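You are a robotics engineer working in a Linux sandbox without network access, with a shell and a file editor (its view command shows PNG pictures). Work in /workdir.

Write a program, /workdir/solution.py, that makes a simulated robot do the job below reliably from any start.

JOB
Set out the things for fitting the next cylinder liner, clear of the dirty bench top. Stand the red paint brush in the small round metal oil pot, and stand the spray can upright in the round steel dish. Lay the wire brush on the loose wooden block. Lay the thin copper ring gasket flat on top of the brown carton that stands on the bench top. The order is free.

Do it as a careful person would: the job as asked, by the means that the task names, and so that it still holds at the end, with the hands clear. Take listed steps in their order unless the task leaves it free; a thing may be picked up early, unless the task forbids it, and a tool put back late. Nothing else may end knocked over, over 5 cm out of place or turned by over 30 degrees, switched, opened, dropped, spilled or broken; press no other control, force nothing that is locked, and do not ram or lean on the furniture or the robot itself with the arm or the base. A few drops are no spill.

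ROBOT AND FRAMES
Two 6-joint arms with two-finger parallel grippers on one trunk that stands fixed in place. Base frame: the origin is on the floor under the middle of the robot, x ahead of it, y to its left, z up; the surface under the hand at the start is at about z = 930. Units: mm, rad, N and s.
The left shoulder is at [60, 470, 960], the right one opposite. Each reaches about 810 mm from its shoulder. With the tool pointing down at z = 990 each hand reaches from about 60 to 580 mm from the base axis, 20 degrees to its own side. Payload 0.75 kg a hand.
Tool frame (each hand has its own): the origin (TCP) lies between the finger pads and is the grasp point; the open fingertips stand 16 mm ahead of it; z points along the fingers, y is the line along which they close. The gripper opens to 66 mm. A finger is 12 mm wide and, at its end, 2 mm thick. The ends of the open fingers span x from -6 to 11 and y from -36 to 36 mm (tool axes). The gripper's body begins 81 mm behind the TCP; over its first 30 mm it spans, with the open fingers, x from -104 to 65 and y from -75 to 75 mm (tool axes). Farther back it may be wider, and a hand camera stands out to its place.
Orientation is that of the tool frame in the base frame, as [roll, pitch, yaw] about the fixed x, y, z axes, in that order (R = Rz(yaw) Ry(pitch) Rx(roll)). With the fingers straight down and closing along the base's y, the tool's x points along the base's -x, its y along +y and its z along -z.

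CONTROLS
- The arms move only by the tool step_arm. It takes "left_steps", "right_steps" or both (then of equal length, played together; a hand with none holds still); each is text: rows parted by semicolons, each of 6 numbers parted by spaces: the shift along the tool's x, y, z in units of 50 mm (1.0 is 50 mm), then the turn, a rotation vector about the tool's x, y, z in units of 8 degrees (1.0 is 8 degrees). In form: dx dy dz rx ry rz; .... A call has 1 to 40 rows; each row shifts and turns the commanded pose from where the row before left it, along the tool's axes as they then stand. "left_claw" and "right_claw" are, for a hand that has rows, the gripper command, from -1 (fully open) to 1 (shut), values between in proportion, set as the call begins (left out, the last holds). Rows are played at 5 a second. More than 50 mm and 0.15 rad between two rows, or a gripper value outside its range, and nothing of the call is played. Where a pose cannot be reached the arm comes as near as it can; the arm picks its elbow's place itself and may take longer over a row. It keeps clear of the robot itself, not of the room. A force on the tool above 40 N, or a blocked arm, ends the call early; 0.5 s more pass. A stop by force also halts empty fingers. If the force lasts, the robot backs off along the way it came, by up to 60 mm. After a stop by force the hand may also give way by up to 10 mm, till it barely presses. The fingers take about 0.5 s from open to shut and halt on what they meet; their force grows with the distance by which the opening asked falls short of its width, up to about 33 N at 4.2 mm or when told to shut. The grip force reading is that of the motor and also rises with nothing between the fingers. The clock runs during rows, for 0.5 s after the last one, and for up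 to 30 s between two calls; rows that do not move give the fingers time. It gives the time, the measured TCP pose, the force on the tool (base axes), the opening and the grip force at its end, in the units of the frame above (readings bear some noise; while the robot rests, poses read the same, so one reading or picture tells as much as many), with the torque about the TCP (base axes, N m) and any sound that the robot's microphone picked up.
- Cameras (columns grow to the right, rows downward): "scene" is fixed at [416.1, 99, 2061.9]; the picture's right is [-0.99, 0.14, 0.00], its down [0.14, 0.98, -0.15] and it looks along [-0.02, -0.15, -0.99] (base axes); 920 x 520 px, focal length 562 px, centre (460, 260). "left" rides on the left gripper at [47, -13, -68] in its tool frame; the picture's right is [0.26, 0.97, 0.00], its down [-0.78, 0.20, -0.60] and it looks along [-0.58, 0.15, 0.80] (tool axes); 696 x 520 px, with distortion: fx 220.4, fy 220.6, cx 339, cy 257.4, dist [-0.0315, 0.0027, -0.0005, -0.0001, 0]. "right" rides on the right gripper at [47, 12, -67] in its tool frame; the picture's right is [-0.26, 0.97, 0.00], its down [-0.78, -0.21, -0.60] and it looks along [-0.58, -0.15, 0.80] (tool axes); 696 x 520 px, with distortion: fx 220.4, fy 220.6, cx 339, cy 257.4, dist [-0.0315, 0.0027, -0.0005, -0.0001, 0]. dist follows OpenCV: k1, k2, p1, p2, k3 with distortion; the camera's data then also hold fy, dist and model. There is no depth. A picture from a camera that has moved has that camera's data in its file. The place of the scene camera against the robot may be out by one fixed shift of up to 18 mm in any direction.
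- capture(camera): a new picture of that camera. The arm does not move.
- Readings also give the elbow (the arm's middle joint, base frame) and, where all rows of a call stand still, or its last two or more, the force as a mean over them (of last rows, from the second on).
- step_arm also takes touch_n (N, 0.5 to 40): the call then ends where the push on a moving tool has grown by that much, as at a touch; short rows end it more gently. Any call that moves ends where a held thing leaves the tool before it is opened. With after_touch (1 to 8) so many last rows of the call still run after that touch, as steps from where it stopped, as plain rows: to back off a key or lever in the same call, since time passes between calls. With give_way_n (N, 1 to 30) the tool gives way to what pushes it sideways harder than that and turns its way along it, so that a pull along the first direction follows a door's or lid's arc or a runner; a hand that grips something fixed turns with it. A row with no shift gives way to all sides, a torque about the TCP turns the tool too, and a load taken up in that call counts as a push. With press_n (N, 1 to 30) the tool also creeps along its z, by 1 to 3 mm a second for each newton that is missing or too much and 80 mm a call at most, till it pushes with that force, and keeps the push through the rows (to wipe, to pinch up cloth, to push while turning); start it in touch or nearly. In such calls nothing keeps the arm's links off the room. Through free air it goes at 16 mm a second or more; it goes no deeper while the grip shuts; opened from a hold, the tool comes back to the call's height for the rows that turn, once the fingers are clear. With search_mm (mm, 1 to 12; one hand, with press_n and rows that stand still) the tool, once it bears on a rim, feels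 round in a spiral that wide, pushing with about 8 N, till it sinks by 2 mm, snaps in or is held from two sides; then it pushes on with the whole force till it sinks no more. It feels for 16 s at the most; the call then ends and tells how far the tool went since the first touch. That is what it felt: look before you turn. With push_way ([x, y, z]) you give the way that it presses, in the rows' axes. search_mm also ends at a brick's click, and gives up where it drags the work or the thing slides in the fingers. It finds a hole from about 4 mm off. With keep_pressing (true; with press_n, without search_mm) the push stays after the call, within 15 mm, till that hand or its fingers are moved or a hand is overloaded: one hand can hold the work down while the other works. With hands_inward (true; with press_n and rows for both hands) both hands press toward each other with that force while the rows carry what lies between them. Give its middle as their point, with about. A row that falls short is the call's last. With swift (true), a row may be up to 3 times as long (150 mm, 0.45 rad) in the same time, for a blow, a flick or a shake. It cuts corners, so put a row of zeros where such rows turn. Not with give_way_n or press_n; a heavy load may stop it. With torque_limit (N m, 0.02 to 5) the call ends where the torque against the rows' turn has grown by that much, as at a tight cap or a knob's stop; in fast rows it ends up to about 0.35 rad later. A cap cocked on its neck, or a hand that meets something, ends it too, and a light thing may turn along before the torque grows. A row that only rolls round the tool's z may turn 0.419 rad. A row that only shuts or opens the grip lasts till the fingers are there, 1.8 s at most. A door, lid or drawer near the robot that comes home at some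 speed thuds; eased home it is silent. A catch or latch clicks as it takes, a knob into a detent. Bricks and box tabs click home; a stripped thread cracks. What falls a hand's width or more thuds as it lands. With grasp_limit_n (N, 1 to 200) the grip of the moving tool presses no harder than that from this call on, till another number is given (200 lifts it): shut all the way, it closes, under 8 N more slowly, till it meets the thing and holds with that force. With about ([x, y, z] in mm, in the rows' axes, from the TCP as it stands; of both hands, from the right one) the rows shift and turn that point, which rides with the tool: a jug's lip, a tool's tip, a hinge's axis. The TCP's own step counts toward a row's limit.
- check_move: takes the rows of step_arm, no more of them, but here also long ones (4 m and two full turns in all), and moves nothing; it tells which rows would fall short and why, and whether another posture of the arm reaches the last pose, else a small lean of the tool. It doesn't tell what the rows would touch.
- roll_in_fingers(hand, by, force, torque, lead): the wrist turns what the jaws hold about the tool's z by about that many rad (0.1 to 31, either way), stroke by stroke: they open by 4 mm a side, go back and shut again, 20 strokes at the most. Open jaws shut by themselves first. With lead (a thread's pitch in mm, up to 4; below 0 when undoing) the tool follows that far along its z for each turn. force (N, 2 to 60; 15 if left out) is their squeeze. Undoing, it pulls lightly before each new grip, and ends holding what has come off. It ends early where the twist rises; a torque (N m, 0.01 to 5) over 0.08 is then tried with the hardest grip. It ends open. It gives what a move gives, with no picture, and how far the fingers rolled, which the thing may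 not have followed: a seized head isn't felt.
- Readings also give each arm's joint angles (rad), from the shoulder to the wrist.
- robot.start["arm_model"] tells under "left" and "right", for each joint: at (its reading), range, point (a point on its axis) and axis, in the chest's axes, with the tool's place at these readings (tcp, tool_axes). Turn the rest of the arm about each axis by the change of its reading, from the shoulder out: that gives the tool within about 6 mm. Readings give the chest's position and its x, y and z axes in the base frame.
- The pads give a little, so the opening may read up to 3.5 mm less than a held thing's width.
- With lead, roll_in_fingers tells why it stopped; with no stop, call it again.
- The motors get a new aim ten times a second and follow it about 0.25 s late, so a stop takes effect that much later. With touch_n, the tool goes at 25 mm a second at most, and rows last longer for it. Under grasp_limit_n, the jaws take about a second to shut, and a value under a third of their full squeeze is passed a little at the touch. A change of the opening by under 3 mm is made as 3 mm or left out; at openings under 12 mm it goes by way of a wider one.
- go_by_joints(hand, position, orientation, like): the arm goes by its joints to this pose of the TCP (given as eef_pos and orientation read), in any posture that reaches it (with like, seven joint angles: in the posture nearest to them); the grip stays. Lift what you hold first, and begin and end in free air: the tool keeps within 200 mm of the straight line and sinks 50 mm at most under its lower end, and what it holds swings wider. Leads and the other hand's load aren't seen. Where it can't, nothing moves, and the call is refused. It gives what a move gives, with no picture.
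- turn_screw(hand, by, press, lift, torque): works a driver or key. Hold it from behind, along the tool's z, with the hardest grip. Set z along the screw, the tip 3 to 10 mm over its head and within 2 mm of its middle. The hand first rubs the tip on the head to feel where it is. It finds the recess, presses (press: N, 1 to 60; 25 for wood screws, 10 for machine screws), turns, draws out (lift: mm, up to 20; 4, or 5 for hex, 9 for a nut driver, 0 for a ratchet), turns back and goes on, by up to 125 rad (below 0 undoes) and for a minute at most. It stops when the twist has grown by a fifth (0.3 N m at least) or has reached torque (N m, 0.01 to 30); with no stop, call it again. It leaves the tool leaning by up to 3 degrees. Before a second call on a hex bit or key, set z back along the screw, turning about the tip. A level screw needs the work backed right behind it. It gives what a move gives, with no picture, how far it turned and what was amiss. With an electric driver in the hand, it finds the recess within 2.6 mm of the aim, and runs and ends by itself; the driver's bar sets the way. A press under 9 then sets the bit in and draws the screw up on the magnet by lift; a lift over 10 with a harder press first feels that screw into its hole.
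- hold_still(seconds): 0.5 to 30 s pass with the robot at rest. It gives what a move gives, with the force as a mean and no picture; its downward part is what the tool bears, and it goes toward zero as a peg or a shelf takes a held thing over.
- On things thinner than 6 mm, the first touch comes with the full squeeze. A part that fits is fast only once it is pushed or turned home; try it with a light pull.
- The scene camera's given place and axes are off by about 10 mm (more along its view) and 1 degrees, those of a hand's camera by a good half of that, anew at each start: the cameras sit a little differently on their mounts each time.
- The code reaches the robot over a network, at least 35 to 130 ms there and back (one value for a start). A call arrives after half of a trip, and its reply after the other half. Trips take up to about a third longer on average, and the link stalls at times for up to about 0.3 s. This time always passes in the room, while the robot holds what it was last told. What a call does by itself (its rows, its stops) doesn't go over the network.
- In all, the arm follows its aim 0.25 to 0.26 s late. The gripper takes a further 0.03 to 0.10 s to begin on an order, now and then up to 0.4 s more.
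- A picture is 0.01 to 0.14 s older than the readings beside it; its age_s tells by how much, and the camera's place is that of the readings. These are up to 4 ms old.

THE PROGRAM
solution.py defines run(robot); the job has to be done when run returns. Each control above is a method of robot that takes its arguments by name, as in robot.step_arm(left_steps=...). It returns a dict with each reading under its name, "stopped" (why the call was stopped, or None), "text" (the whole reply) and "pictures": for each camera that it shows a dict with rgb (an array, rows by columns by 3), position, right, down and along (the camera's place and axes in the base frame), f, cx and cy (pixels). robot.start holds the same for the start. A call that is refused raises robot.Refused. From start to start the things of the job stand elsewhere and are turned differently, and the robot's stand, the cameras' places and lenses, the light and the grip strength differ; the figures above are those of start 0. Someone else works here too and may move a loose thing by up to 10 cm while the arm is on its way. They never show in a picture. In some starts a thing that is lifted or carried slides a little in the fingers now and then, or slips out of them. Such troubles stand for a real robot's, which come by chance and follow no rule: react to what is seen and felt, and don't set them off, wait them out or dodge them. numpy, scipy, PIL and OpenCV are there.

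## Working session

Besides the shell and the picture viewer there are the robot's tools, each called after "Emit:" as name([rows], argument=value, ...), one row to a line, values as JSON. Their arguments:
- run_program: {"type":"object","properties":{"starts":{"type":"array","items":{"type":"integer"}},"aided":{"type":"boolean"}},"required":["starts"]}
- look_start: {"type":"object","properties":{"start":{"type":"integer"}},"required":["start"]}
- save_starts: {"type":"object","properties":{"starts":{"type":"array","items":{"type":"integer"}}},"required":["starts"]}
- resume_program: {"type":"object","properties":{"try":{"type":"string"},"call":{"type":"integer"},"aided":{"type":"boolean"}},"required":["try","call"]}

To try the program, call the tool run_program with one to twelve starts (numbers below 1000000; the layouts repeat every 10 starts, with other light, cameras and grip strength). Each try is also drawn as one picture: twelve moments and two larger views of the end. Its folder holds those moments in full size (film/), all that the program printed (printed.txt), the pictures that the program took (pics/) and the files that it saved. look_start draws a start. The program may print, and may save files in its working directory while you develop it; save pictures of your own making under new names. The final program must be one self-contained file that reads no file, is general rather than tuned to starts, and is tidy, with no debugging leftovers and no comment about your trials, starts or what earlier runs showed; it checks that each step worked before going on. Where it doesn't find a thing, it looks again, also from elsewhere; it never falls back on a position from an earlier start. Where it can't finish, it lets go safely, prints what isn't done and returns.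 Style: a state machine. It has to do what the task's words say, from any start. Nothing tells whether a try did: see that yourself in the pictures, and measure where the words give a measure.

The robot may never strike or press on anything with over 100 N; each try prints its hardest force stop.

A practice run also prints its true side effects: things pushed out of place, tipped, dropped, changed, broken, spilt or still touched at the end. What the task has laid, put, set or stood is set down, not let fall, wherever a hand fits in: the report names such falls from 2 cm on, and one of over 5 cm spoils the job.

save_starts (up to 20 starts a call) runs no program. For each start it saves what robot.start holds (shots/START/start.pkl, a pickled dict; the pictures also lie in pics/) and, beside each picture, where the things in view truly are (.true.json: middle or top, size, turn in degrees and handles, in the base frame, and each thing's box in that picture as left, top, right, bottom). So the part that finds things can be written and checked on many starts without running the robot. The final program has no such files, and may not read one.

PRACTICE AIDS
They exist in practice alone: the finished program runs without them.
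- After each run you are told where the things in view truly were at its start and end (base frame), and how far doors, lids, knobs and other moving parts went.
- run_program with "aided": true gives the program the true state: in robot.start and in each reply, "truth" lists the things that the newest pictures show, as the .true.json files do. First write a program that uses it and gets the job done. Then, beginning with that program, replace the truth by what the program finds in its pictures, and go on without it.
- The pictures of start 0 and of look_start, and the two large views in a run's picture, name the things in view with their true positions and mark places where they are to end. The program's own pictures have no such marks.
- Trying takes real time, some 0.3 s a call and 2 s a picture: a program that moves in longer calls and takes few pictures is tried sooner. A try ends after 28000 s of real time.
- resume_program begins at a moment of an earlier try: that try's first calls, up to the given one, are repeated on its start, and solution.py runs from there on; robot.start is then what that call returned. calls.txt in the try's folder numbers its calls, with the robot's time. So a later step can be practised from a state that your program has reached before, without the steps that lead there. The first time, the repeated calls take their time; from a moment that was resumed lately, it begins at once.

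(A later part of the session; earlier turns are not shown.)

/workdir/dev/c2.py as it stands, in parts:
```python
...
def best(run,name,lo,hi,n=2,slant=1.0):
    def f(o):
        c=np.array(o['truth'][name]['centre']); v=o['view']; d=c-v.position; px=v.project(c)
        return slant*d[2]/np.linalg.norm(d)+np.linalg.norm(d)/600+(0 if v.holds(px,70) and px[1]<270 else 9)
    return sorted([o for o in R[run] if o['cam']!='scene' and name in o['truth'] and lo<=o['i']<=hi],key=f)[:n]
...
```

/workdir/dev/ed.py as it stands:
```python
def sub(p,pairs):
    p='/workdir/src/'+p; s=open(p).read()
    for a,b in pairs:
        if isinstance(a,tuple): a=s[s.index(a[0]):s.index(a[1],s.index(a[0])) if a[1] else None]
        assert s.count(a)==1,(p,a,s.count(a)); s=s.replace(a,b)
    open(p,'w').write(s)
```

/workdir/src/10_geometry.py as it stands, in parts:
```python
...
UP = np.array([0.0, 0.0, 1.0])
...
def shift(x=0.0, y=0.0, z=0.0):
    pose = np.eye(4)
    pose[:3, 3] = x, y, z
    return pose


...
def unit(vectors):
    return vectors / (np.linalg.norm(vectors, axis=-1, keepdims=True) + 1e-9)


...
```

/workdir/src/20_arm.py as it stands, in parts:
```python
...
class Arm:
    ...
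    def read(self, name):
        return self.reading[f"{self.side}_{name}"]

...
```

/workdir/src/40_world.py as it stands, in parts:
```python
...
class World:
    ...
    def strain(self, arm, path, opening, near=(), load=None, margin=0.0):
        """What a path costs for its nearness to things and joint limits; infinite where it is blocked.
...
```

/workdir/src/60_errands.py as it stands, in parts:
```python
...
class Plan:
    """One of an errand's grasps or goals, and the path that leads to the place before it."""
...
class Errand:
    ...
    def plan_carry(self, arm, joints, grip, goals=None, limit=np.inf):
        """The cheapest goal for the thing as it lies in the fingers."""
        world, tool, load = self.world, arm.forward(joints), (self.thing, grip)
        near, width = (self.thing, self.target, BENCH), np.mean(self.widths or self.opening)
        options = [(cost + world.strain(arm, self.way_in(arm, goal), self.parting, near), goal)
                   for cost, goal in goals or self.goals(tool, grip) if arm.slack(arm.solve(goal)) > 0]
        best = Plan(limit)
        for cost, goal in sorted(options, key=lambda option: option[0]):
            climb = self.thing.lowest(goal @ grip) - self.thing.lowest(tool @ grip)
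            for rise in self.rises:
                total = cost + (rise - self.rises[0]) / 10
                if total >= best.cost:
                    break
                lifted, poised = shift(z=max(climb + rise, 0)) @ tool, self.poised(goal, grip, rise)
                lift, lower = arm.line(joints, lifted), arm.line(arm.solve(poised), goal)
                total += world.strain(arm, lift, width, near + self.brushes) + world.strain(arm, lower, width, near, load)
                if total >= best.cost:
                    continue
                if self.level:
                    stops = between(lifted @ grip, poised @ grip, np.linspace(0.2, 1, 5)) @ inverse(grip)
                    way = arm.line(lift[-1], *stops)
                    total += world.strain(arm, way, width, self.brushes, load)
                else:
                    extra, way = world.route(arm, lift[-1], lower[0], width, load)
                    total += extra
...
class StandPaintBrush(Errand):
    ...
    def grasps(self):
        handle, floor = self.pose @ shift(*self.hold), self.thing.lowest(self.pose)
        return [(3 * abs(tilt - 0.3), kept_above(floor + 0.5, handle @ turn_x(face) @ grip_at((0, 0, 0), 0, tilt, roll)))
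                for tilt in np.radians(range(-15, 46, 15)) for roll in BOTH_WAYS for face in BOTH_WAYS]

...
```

View /workdir/dev/h.png

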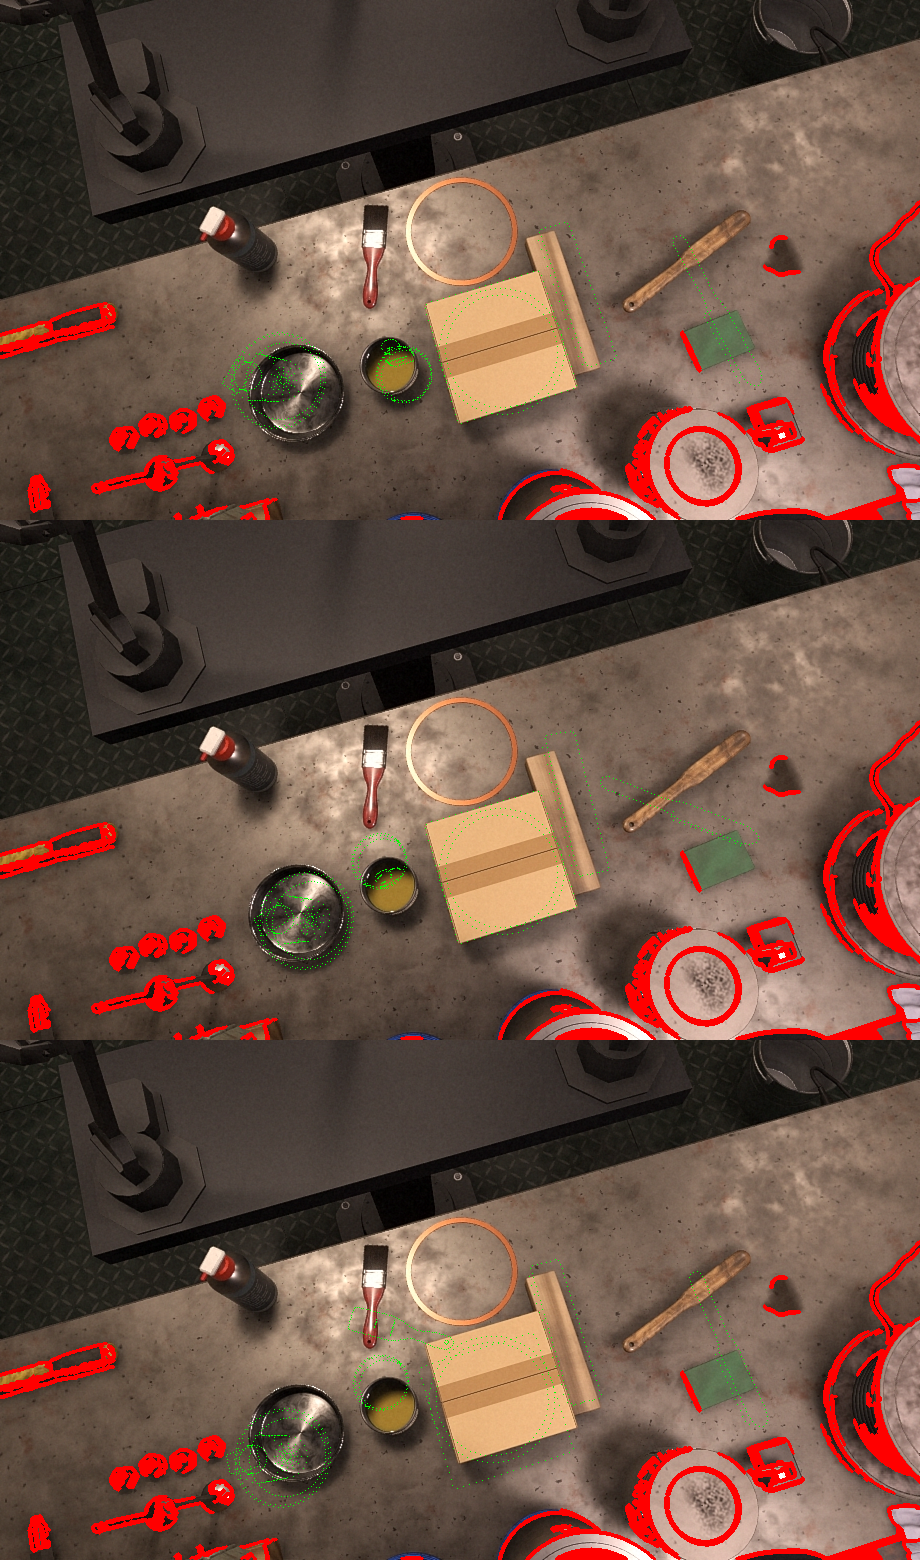

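```bash
cd /workdir && python3 - <<'E'
exec(open('dev/ed.py').read())
sub('60_errands.py',[("""            for rise in self.rises:
                total = cost + (rise - self.rises[0]) / 10
                if total >= best.cost:
                    break
                lifted, poised = shift(z=max(climb + rise, 0)) @ tool, self.poised(goal, grip, rise)
""","""            for slope, rise in itertools.product((0, 0.8), self.rises):
                total = cost + 3 * slope + (rise - self.rises[0]) / 10
                if total >= best.cost:
                    continue
                lifted = shift(*max(climb + rise, 0) * (UP + slope * inward)) @ tool
                poised = self.poised(goal, grip, rise)
"""),
("                total += world.strain(arm, lift, width, near + self.brushes) + world.strain(arm, lower, width, near, load)\n",
"""                total += world.strain(arm, lift, width, near + self.brushes, load if slope else None)
                total += world.strain(arm, lower, width, near, load)
"""),
("        best = Plan(limit)\n","        best, inward = Plan(limit), unit((arm.shoulder - tool[:3, 3]) * [1, 1, 0])\n"),
("range(-15, 46, 15)","range(-45, 46, 15)")])
E
time (python3 dev/p2.py 1 6 016_start21 016_start22 016_start24 016_start25 016_start26 > /tmp/a.txt 2>&1 & python3 dev/p2.py 2 6 016_start27 015_start3 015_start8 015_start9 015_start10 > /tmp/b.txt 2>&1; wait); cat /tmp/a.txt /tmp/b.txt | cut -c1-250
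```

```text
016_start21 3  Can/r 2 LayWire/l 95 DrawRingOut/l 2 LayRing/l 9 LEFT [('CentreRing', [652.0, 26.0], 0, [669.0, 26.0]), ('StandPaintBrush', [498.0, -81.0], -122, [577.0, -132.0])] edge 319
016_start25 1  Can/r 4 LayWire/l 10 DrawRingOut/l 1 LayRing/l 9 Paint/r 12 LEFT [('CentreRing', [616.0, 5.0], 2, [633.0, 5.0])] edge 275
016_start26 2  Can/r 11 LayWire/l 73 DrawRingOut/r 6 LayRing/l 9 Paint/r 2 LEFT [('CentreRing', [657.0, 55.0], 176, [674.0, 54.0])] edge 326
016_start26 5  Can/r 17 LayWire/l 80 DrawRingOut/l 1 LayRing/l 10 Paint/r 3 LEFT [('CentreRing', [670.0, 41.0], 82, [688.0, 40.0])] edge 326
30 Counter({'CentreRing': 4, 'StandPaintBrush': 1})
015_start10 2  Can/r 2 LayWire/l 5 DrawRingOut/l 3 LayRing/l 9 Paint/r 3 LEFT [('CentreRing', [622.0, -5.0], -15, [639.0, -7.0])] edge 273
30 Counter({'CentreRing': 1})
real	3m2.719s
user	5m50.042s
sys	0m1.250s
```

```bash
cd /workdir && ls -la . src dev && wc -l src/*.py && cat dev/mk.sh
```

```text
.:
total 128
drwxr-xr-x  9 agent agent  4096 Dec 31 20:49 .
drwxr-xr-x 22 root  root   4096 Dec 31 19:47 ..
drwxr-xr-x  2 agent agent  4096 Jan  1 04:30 dev
drwxr-xr-x  3 agent agent  4096 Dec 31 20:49 old
drwxr-xr-x  2 agent agent  4096 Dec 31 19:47 pics
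drwxr-xr-x 36 agent agent  4096 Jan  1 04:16 runs
drwxr-xr-x 22 agent agent  4096 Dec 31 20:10 shots
-rw-r--r--  1 agent agent 91640 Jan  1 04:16 solution.py
drwxr-xr-x  2 agent agent  4096 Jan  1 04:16 src
drwxr-xr-x  3 agent agent  4096 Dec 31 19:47 start0

dev:
total 21916
drwxr-xr-x 2 agent agent    4096 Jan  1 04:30 .
drwxr-xr-x 9 agent agent    4096 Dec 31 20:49 ..
-rw-r--r-- 1 agent agent       0 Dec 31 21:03 SNAP
-rw-r--r-- 1 agent agent    1298 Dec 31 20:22 an1.py
-rw-r--r-- 1 agent agent    3029 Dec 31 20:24 an2.py
-rw-r--r-- 1 agent agent    1137 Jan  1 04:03 b1.py
-rw-r--r-- 1 agent agent    1251 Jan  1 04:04 b2.py
-rw-r--r-- 1 agent agent     620 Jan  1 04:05 b3.py
-rw-r--r-- 1 agent agent    1566 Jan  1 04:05 b4.py
-rw-r--r-- 1 agent agent     688 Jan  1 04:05 b5.py
-rw-r--r-- 1 agent agent    1076 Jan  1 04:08 b6.py
-rw-r--r-- 1 agent agent    2004 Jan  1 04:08 b7.py
-rw-r--r-- 1 agent agent    1380 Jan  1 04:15 b8.py
-rw-r--r-- 1 agent agent    1099 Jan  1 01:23 c1.py
-rw-r--r-- 1 agent agent    1294 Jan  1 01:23 c2.py
-rw-r--r-- 1 agent agent  367784 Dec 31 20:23 cal18.pkl
-rw-r--r-- 1 agent agent  369948 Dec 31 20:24 cal28.pkl
-rw-r--r-- 1 agent agent  377272 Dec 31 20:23 cal8.pkl
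-rw-r--r-- 1 agent agent    1388 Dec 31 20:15 cam0.py
-rw-r--r-- 1 agent agent    1243 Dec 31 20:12 e1.py
-rw-r--r-- 1 agent agent    1505 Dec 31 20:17 e2.py
-rw-r--r-- 1 agent agent    1424 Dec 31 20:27 e3.py
-rw-r--r-- 1 agent agent    2677 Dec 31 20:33 e4.py
-rw-r--r-- 1 agent agent     268 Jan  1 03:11 ed.py
-rw-r--r-- 1 agent agent    2434 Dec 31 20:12 explib.py
-rw-r--r-- 1 agent agent     757 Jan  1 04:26 f1.py
-rw-r--r-- 1 agent agent    1511 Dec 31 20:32 fr.py
-rw-r--r-- 1 agent agent    1858 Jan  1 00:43 fr2.py
-rw-r--r-- 1 agent agent    2668 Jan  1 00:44 fr3.py
-rw-r--r-- 1 agent agent    1946 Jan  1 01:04 fr4.py
-rw-r--r-- 1 agent agent 2235742 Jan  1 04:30 h.png
-rw-r--r-- 1 agent agent 1788405 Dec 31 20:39 h1.png
-rw-r--r-- 1 agent agent    1486 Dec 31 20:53 harness.py
-rw-r--r-- 1 agent agent     621 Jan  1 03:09 ih1.py
-rw-r--r-- 1 agent agent     429 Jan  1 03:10 ih2.py
-rw-r--r-- 1 agent agent    1677 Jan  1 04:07 ih3.py
-rw-r--r-- 1 agent agent     476 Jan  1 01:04 jl.py
-rw-r--r-- 1 agent agent    2128 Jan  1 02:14 k1.py
-rw-r--r-- 1 agent agent    2075 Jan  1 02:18 k2.py
-rw-r--r-- 1 agent agent    1154 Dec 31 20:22 kin0.py
-rw-r--r-- 1 agent agent     368 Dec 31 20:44 lay.py
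-rw-r--r-- 1 agent agent     796 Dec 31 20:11 list.py
-rw-r--r-- 1 agent agent 4688189 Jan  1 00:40 m0.png
-rw-r--r-- 1 agent agent 4713211 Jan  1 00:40 m1.png
-rw-r--r-- 1 agent agent 4639166 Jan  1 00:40 m2.png
-rwxr-xr-x 1 agent agent     241 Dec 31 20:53 mk.sh
-rw-r--r-- 1 agent agent     825 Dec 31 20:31 mont.py
-rw-r--r-- 1 agent agent    7938 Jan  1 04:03 off.py
-rw-r--r-- 1 agent agent    2062 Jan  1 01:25 p1.py
-rw-r--r-- 1 agent agent    2838 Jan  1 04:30 p2.py
-rw-r--r-- 1 agent agent    1040 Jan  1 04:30 p3.py
-rw-r--r-- 1 agent agent     770 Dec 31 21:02 pics.py
-rw-r--r-- 1 agent agent    1810 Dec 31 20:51 plan0.py
-rw-r--r-- 1 agent agent    1364 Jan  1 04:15 r1.py
-rw-r--r-- 1 agent agent     797 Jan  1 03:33 r2.py
-rw-r--r-- 1 agent agent    3494 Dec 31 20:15 reg0.py
-rw-r--r-- 1 agent agent    2354 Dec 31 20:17 reg1.py
-rw-r--r-- 1 agent agent      31 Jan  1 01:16 resume.json
-rw-r--r-- 1 agent agent   82663 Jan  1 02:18 rows_010_start1.pkl
-rw-r--r-- 1 agent agent   97369 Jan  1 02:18 rows_010_start2.pkl
-rw-r--r-- 1 agent agent   97369 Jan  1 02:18 rows_010_start5.pkl
-rw-r--r-- 1 agent agent  109110 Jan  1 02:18 rows_010_start7.pkl
-rw-r--r-- 1 agent agent    1492 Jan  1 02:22 s1.py
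-rw-r--r-- 1 agent agent    1151 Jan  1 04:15 s2.py
-rw-r--r-- 1 agent agent    1424 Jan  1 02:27 s3.py
-rw-r--r-- 1 agent agent     672 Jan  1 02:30 s4.py
-rw-r--r-- 1 agent agent     782 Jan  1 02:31 s5.py
-rw-r--r-- 1 agent agent    2266 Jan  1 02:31 s6.py
-rw-r--r-- 1 agent agent    1975 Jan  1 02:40 s7.py
-rw-r--r-- 1 agent agent     474 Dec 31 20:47 shape.py
-rwxr-xr-x 1 agent agent     483 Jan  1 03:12 sm.sh
-rw-r--r-- 1 agent agent    5262 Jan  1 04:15 trace.py
-rw-r--r-- 1 agent agent   60068 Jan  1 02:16 true_010_start1.pkl
-rw-r--r-- 1 agent agent   70728 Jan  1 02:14 true_010_start2.pkl
-rw-r--r-- 1 agent agent   70728 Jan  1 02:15 true_010_start5.pkl
-rw-r--r-- 1 agent agent   79225 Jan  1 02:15 true_010_start7.pkl
-rw-r--r-- 1 agent agent    1727 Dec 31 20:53 truthsight.py
-rw-r--r-- 1 agent agent    1116 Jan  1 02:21 v1.py
-rw-r--r-- 1 agent agent     626 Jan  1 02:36 v2.py
-rw-r--r-- 1 agent agent    1393 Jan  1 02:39 v3.py
-rw-r--r-- 1 agent agent     820 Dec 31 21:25 x1.py
-rw-r--r-- 1 agent agent    1550 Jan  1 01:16 x2.py
-rw-r--r-- 1 agent agent    2524 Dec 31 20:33 xcommon.py
-rw-r--r-- 1 agent agent 2283009 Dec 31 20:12 z.png

src:
total 104
drwxr-xr-x 2 agent agent  4096 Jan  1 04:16 .
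drwxr-xr-x 9 agent agent  4096 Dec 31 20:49 ..
-rw-r--r-- 1 agent agent  6946 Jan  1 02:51 10_geometry.py
-rw-r--r-- 1 agent agent 11110 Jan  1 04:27 20_arm.py
-rw-r--r-- 1 agent agent  8747 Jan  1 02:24 30_calibration.py
-rw-r--r-- 1 agent agent  8352 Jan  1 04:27 40_world.py
-rw-r--r-- 1 agent agent 11765 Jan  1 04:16 45_looks.py
-rw-r--r-- 1 agent agent 12197 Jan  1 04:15 50_sight.py
-rw-r--r-- 1 agent agent 15158 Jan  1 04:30 60_errands.py
-rw-r--r-- 1 agent agent 11101 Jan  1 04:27 80_machine.py
  192 src/10_geometry.py
  215 src/20_arm.py
  157 src/30_calibration.py
  168 src/40_world.py
  209 src/45_looks.py
  219 src/50_sight.py
  317 src/60_errands.py
  247 src/80_machine.py
 1724 total
#!/bin/bash
# usage: mk.sh [extra dev files]  -> builds solution.py from src + harness + extras + trace
cd /workdir; cat src/*.py dev/harness.py $(for f in "$@"; do echo dev/$f; done) dev/trace.py > solution.py; python3 -c "import solution"
```

```bash
cd /workdir && cat src/10_geometry.py src/20_arm.py
```

```text
import collections
import contextlib
import copy
import enum
import functools
import itertools
from dataclasses import dataclass
from typing import NamedTuple

import cv2
import numpy as np
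from scipy.optimize import least_squares
from scipy.spatial.transform import Rotation

BENCH = 930.0
UP = np.array([0.0, 0.0, 1.0])
AMPLE = 30.0


# --------------------------------------------------------------------------
# Geometry: poses are 4 x 4 matrices, lengths mm, angles rad
# --------------------------------------------------------------------------

def shift(x=0.0, y=0.0, z=0.0):
    pose = np.eye(4)
    pose[:3, 3] = x, y, z
    return pose


def turn(axis, angle):
    """A turn about the x, y or z axis (0, 1, 2), or one for each of an array of angles."""
    a, b = (axis + 1) % 3, (axis + 2) % 3
    pose = np.zeros(np.shape(angle) + (4, 4))
    pose[..., axis, axis] = pose[..., 3, 3] = 1
    pose[..., a, a] = pose[..., b, b] = np.cos(angle)
    pose[..., b, a] = np.sin(angle)
    pose[..., a, b] = -pose[..., b, a]
    return pose


turn_x, turn_y, turn_z = (functools.partial(turn, axis) for axis in range(3))


def from_vector(vector):
    """The pose of a shift and a rotation vector (six numbers), or one for each row of such."""
    pose = np.zeros(np.shape(vector)[:-1] + (4, 4))
    pose[..., :3, :3] = Rotation.from_rotvec(vector[..., 3:]).as_matrix()
    pose[..., :3, 3], pose[..., 3, 3] = vector[..., :3], 1
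    return pose


def to_vector(pose):
    return np.r_[pose[:3, 3], Rotation.from_matrix(pose[:3, :3]).as_rotvec()]


def inverse(pose):
    result = np.eye(4)
    result[:3, :3] = pose[:3, :3].T
    result[:3, 3] = -pose[:3, :3].T @ pose[:3, 3]
    return result


def apply(poses, points):
    """Rows of points as moved by a pose, or by each of an array of poses."""
    return np.asarray(points, float) @ np.swapaxes(poses[..., :3, :3], -1, -2) + poses[..., None, :3, 3]


def between(start, end, parts):
    """The poses that lie these parts of the way along the straight line."""
    return start @ from_vector(np.outer(parts, to_vector(inverse(start) @ end)))


def apart(first, second, lever=250.0):
    """How far two poses differ, a turn counting by the arc of a lever."""
    step = to_vector(inverse(first) @ second)
    return max(np.linalg.norm(step[:3]), lever * np.linalg.norm(step[3:]))


def unit(vectors):
    return vectors / (np.linalg.norm(vectors, axis=-1, keepdims=True) + 1e-9)


def bearing(vector):
    return np.arctan2(vector[1], vector[0])


def tool_pose(position, heading, tilt=0.0, roll=0.0):
    """Fingers down, leant by tilt toward the heading, then rolled about themselves."""
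    return shift(*position) @ turn_z(heading) @ turn_y(np.pi - tilt) @ turn_z(roll)


def on_plane(points, height):
    points = np.asarray(points, float)
    return np.concatenate([points, np.full(points.shape[:-1] + (1,), height)], -1)


def wrap(angle, period=2 * np.pi):
    return (angle + period / 2) % period - period / 2


class View:
    """A picture and the camera that took it."""

    def __init__(self, picture):
        self.rgb = np.asarray(picture["rgb"], np.uint8)
        left, _, right = np.linalg.svd(np.c_[picture["right"], picture["down"], picture["along"]])
        self.pose = shift(*picture["position"])
        self.pose[:3, :3] = left @ right
        self.focal = np.array([picture["f"], picture.get("fy", picture["f"])], float)
        self.centre = np.array([picture["cx"], picture["cy"]], float)
        self.distortion = np.array(picture.get("dist", np.zeros(5)), float)

    @property
    def position(self):
        return self.pose[:3, 3]

    def at(self, pose):
        view = copy.copy(self)
        view.pose = pose
        return view

    def project(self, points):
        """Pixels of points; those behind the camera or far aside land outside the picture."""
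        local = (np.asarray(points, float) - self.position) @ self.pose[:3, :3]
        depth = np.maximum(local[..., 2], 1e-3)
        x, y = local[..., 0] / depth, local[..., 1] / depth
        k1, k2, p1, p2, k3 = self.distortion
        square = np.minimum(x * x + y * y, 8.0)
        radial = 1 + square * (k1 + square * (k2 + square * k3))
        u = x * radial + 2 * p1 * np.clip(x * y, -8, 8) + p2 * (square + 2 * np.minimum(x * x, 8))
        v = y * radial + 2 * p2 * np.clip(x * y, -8, 8) + p1 * (square + 2 * np.minimum(y * y, 8))
        return np.clip(np.stack([u, v], -1), -20, 20) * self.focal + self.centre

    def holds(self, pixels, margin=2):
        rows, columns = self.rgb.shape[:2]
        return ((pixels[..., 0] >= margin) & (pixels[..., 0] <= columns - 1 - margin)
                & (pixels[..., 1] >= margin) & (pixels[..., 1] <= rows - 1 - margin))

    def rays(self, pixels):
        flat = (np.asarray(pixels, float) - self.centre) / self.focal
        if self.distortion.any():
            flat = cv2.undistortPointsIter(flat.reshape(-1, 1, 2), np.eye(3), self.distortion,
                                           None, None, (3, 30, 1e-8)).reshape(flat.shape)
        return on_plane(flat, 1.0) @ self.pose[:3, :3].T

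    def hit(self, pixels, height):
        """Where the rays of these pixels meet a level plane."""
        rays = self.rays(pixels)
        return self.position + rays * ((height - self.position[2]) / rays[..., 2:])


class Grid:
    """A level raster over a part of the bench; rows run along y, columns along x."""

    def __init__(self, low, high, cell):
        self.low, self.cell = np.array(low, float), cell
        self.points = np.stack(np.meshgrid(np.arange(low[0], high[0], cell),
                                           np.arange(low[1], high[1], cell)), -1)

    def place(self, column, row):
        return self.low + self.cell * np.stack([column, row], -1)

    def pixels(self, view, height):
        return view.project(on_plane(self.points, height)).astype(np.float32)


def sample(image, pixels, interpolation=cv2.INTER_LINEAR):
    """The image's values at a two-dimensional array of pixels."""
    pixels = pixels.astype(np.float32)
    return cv2.remap(image, pixels[..., 0], pixels[..., 1], interpolation,
                     borderMode=cv2.BORDER_REPLICATE)


def nearest(image, pixels, *channels):
    """The image's values at the nearest pixels."""
    columns, rows = (np.clip(pixels[..., axis] + 0.5, 0, image.shape[1 - axis] - 1).astype(int) for axis in (0, 1))
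    return image[(rows, columns) + channels]


def ramp(values, low, high):
    return np.clip((values - low) / (high - low), 0, 1)


def eased(steps):
    """Parts of a way, up to 1, that start and end slowly."""
    speeds = np.r_[0.3, 0.7, np.ones(max(int(np.ceil(steps)) - 2, 0)), 0.7, 0.3]
    return np.cumsum(speeds) / speeds.sum()


def vertex(before, peak, after):
    """Where a parabola through three values peaks, from the middle one."""
    return float(np.clip((before - after) / (2 * (before - 2 * peak + after) - 1e-9), -1, 1))


# --------------------------------------------------------------------------
# The arms
# --------------------------------------------------------------------------

class Setback(Exception):
    """A step did not work out; the state machine decides what comes next."""


def finger_points(opening):
    """Points on the outlines of both fingers, in the tool frame."""
    sections = [(16, -1, 9, 2), (4, -4, 13, 6), (-10, -7, 17, 11), (-25, -11, 22, 17),
                (-40, -16, 27, 24), (-55, -18, 32, 30), (-70, -18, 26, 34)]
    return np.array([(x, side * (opening / 2 + y), z) for side in (1, -1) for z, low, high, thick in sections
                     for x in (low, (low + high) / 2, high) for y in (0, thick)], float)


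class Arm:
    """One arm's kinematics and moves. Joints and poses are the true ones, not the read ones."""

    JOINTS = [0, 1, 3, 4, 5, 6]
    MARGIN = np.array([0.15, 0.10, 0.42, 0.15, 0.07, 0.15])
    # In degrees: a fixed part, one for each metre of the hand's lever, and one for each N m of a load.
    SAG = np.array([[0, 0.43, -0.4, 0, 0, 0], [0, 3.65, 0, 3.6, 3.75, 0], [0, 0.33, 0.36, 2.6, 1.3, 0]])
    FRICTION = np.array([[0.16, -0.11, 0.36, 0.06, 0.17, 0.18], [0, 2.58, 0, 2.2, 0, 0]])
    OPEN = 66.0
    LEAN_BACK = np.array([0, -0.15, 0, 0, 0, 0])
    HAND_BALLS = np.array([(x, y, -98, 22) for x in (-20, 8) for y in (-55, -27, 0, 27, 55)]
                          + [(55, -13, -80, 16), (55, 13, -80, 16), (-88, 0, -113, 34), (-55, 0, -122, 24),
                             (-8, 0, -120, 36), (5, 0, -155, 42), (0, 0, -200, 45)], float)
    FOREARM_BALLS = np.array([(0, 0, z, 58 if z < 100 else 44) for z in range(-30, 300, 40)], float)
    UPPER_ARM_BALLS = np.array([(0, 0, z, 55) for z in range(100, 300, 45)], float)

    def __init__(self, robot, side):
        self.robot, self.side = robot, side
        model = robot.start["arm_model"][side]
        points = np.array(model["point"])
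        self.outward = np.sign(points[1, 1])
        mirror = np.sign(model["axis"][0][2])
        self.signs = np.array([mirror, 1, 1, mirror, 1, mirror])
        self.shoulder = points[1] + np.round(robot.start["chest position"])
        upper = points[3] - points[1]
        self.upper = np.linalg.norm(upper)
        self.fore = np.linalg.norm(points[5] - points[3])
        self.hand = np.linalg.norm(model["tcp"] - points[5])
        ahead = turn_z(mirror * model["at"][0])[:3, 0]
        self.crank = np.arctan2(upper @ ahead, upper[2]) - model["at"][1]
        limits = np.array(model["range"])[self.JOINTS]
        self.lowest, self.highest = limits[:, 0] + self.MARGIN, limits[:, 1] - self.MARGIN
        self.lowest[4] = 0.2
        self.offsets, self.mount = np.zeros(6), np.zeros(6)
        self.reading, self.burden = robot.start, 0.0
        self.lens = inverse(self.read_pose()) @ View(robot.start["pictures"][side]).pose
        self.start_afresh()

    def start_afresh(self):
        """Count the next rows from the measured pose."""
        self.aim, self.synchronised = self.read_pose(), False
        self.goal = self.origin = self.joints
        self.trend, self.trims = np.zeros(6), np.zeros((2, 6))

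    def links(self, joints):
        """The frames of the upper arm, the forearm and the tool, for a set of joints or a path."""
        swing, lean, bend, twist, pitch, roll = np.asarray(joints).T
        upper = shift(*self.shoulder) @ turn_z(swing) @ turn_y(lean + self.crank)
        fore = upper @ shift(z=self.upper) @ turn_y(bend - self.crank)
        wrist = fore @ shift(z=self.fore) @ turn_z(twist) @ turn_y(pitch)
        return upper, fore, wrist @ turn_z(roll) @ shift(z=self.hand)

    def forward(self, joints):
        return self.links(joints)[2]

    def solve(self, poses):
        """The joints of a pose or of several, with the elbow up and the wrist bent forward."""
        x, y, z = (poses[..., :3, 3] - self.hand * poses[..., :3, 2] - self.shoulder).T
        cosine = (x * x + y * y + z * z - self.upper ** 2 - self.fore ** 2) / (2 * self.upper * self.fore)
        swing, bend = np.arctan2(y, x), np.arccos(np.clip(cosine, -1, 1))
        lean = (np.arctan2(np.hypot(x, y), z)
                - np.arctan2(self.fore * np.sin(bend), self.upper + self.fore * np.cos(bend)))
        rest = turn_y(-lean - bend) @ turn_z(-swing) @ poses
        return np.stack([swing, lean - self.crank, bend + self.crank,
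                         np.arctan2(rest[..., 1, 2], rest[..., 0, 2]),
                         np.arccos(np.clip(rest[..., 2, 2], -1, 1)),
                         np.arctan2(rest[..., 2, 1], -rest[..., 2, 0])], -1)

    def slack(self, path):
        """How near the joints come to their limits or to the wrist's dead point."""
        read = path - self.offsets
        return min((read - self.lowest).min(), (self.highest - read).min())

    def stretch(self, path):
        """From 0 to 1, how nearly straight the elbow gets; its friction then reads as a large force."""
        return ramp(path[:, 2].min() - self.offsets[2], 1.0, 0.55)

    def balls(self, path):
        """The centres along a path, and the radii, of balls that enclose the arm behind its fingers."""
        parts = self.UPPER_ARM_BALLS, self.FOREARM_BALLS, self.HAND_BALLS
        centres = [apply(frames, part[:, :3]) for frames, part in zip(self.links(path), parts)]
        return np.concatenate(centres, -2), np.concatenate(parts)[:, 3]

    def line(self, start, *poses):
        """The path of joints on which the tool goes straight from pose to pose."""
        path = [start[None]]
        for origin, pose in zip((self.forward(start),) + poses, poses):
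            parts = np.linspace(0, 1, int(apart(origin, pose) / 8) + 2)[1:]
            path.append(self.solve(between(origin, pose, parts)))
        return np.concatenate(path)

    @staticmethod
    def swing(*stops):
        """The path on which all joints turn evenly from stop to stop."""
        legs = [np.linspace(a, b, int(np.abs(b - a).max() / 0.03) + 2)[1:] for a, b in zip(stops, stops[1:])]
        return np.concatenate([stops[0][None]] + legs)

    def drawn_in(self, swing):
        """The joints that hold the hand high and near the shoulder."""
        pose = shift(*self.shoulder) @ turn_z(swing) @ tool_pose((240, 0, 275), 0, 0.25)
        return self.solve(pose)

    def read(self, name):
        return self.reading[f"{self.side}_{name}"]

    def read_pose(self):
        pose = shift(*self.read("eef_pos"))
        pose[:3, :3] = Rotation.from_euler("xyz", self.read("orientation")).as_matrix()
        return pose

    def read_joints(self):
        coarse = np.array(self.read("joint angles"))[self.JOINTS] * self.signs
        fine = self.solve(self.read_pose())
        return fine if np.abs(fine - coarse).max() < 0.01 else coarse

    @property
    def joints(self):
        return self.read_joints() + self.offsets

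    @property
    def pose(self):
        return self.forward(self.joints)

    @property
    def opening(self):
        return self.read("grip_width")

    def camera_pose(self, read_joints, offsets, mount):
        return self.forward(read_joints + offsets) @ from_vector(mount) @ self.lens

    def lead(self, joints):
        """How far the motors must be sent beyond these joints against friction and weight."""
        heights = self.forward(joints + 0.001 * np.eye(7, 6))[:, 2] @ [0, 0, -100, 1]
        levers = heights[:6] - heights[6]
        sag = self.SAG[0] + (self.SAG[1] + self.burden * self.SAG[2]) * levers
        friction = self.FRICTION[0] + self.FRICTION[1] * np.abs(levers)
        learnt = (self.trims[0] * (1 - self.trend) + self.trims[1] * (1 + self.trend)) / 2
        return np.radians(sag + friction * self.trend) + learnt

    def play(self, stops, opening=None, **options):
        """Play one row for each set of joints; a call that ends early is a setback."""
        if opening is not None:
            options[f"{self.side}_claw"] = float(1 - 2 * np.clip(opening / self.OPEN, 0, 1))
        aims = [self.aim]
        for joints in stops:
            self.trend = np.clip(self.trend + np.clip((joints - self.goal) / 0.001, -0.8, 0.8), -1, 1)
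            self.goal = joints
            end = self.forward(joints + self.lead(joints) - self.offsets)
            aims.extend(between(aims[-1], end, np.linspace(0, 1, int(apart(aims[-1], end, 320) / 45) + 2)[1:]))
        steps = [to_vector(inverse(a) @ b) for a, b in zip(aims, aims[1:])]
        rows = [" ".join(f"{v:.5f}" for v in np.r_[step[:3] / 50, np.degrees(step[3:]) / 8]) for step in steps]
        for first in range(0, len(rows), 40):
            options[f"{self.side}_steps"] = "; ".join(rows[first:first + 40])
            self.reading = self.robot.step_arm(**options)
            short = any(key.startswith(f"{self.side} hand out of reach") for key in self.reading)
            if short or self.reading.get("stopped"):
                self.start_afresh()
                raise Setback(self.reading.get("stopped") or f"the {self.side} arm fell short")
        self.aim = aims[-1]

    def synchronise(self):
        """In free air, make the robot's commanded pose the one from which the rows are counted."""
        angles = Rotation.from_matrix(self.aim[:3, :3]).as_euler("xyz")
        self.reading = self.robot.go_by_joints(hand=self.side, position=self.aim[:3, 3].tolist(),
                                               orientation=angles.tolist(), like=self.read("joint angles"))
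        self.synchronised = True

    def follow(self, path, pace, **options):
        """Go along a path at about pace mm a row, starting and ending slowly."""
        tools = self.forward(path)
        strides = np.max([np.linalg.norm(np.diff(tools[:, :3, 3], axis=0), axis=1),
                          180 * np.linalg.norm(np.diff(tools[:, :3, :3], axis=0), axis=(1, 2)),
                          200 * np.abs(np.diff(path, axis=0)).max(1)], 0)
        way = np.r_[0, np.cumsum(strides + 1e-6)]
        parts = np.r_[eased(way[-1] / pace), 1.0]
        stops = np.stack([np.interp(parts * way[-1], way, joint) for joint in path.T], -1)
        self.goal = self.origin = self.joints
        self.play(stops + np.outer(1 - parts, self.origin - path[0]), **options)

    def rest(self, rows=1, **options):
        self.play([self.goal] * rows, **options)

    def learn(self):
        """After a move through free air, note what each joint lacks in the way that it was turning."""
        error, moved = self.goal - self.joints, self.joints - self.origin
        telling = (error * self.trend > 0) | (moved * self.trend > 0.002)
        ways = np.array([self.trend < -0.9, self.trend > 0.9])
        self.trims = np.clip(self.trims + 0.8 * error * telling * ways, -0.02, 0.02)

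    def settle(self, tolerance=1.5, tries=4):
        """Creep on to the goal where friction has left the joints off it."""
        self.learn()
        for _ in range(tries):
            if apart(self.pose, self.forward(self.goal), 85) < tolerance:
                break
            self.follow(np.array([self.goal, self.goal]), 3.0)
            self.learn()
```

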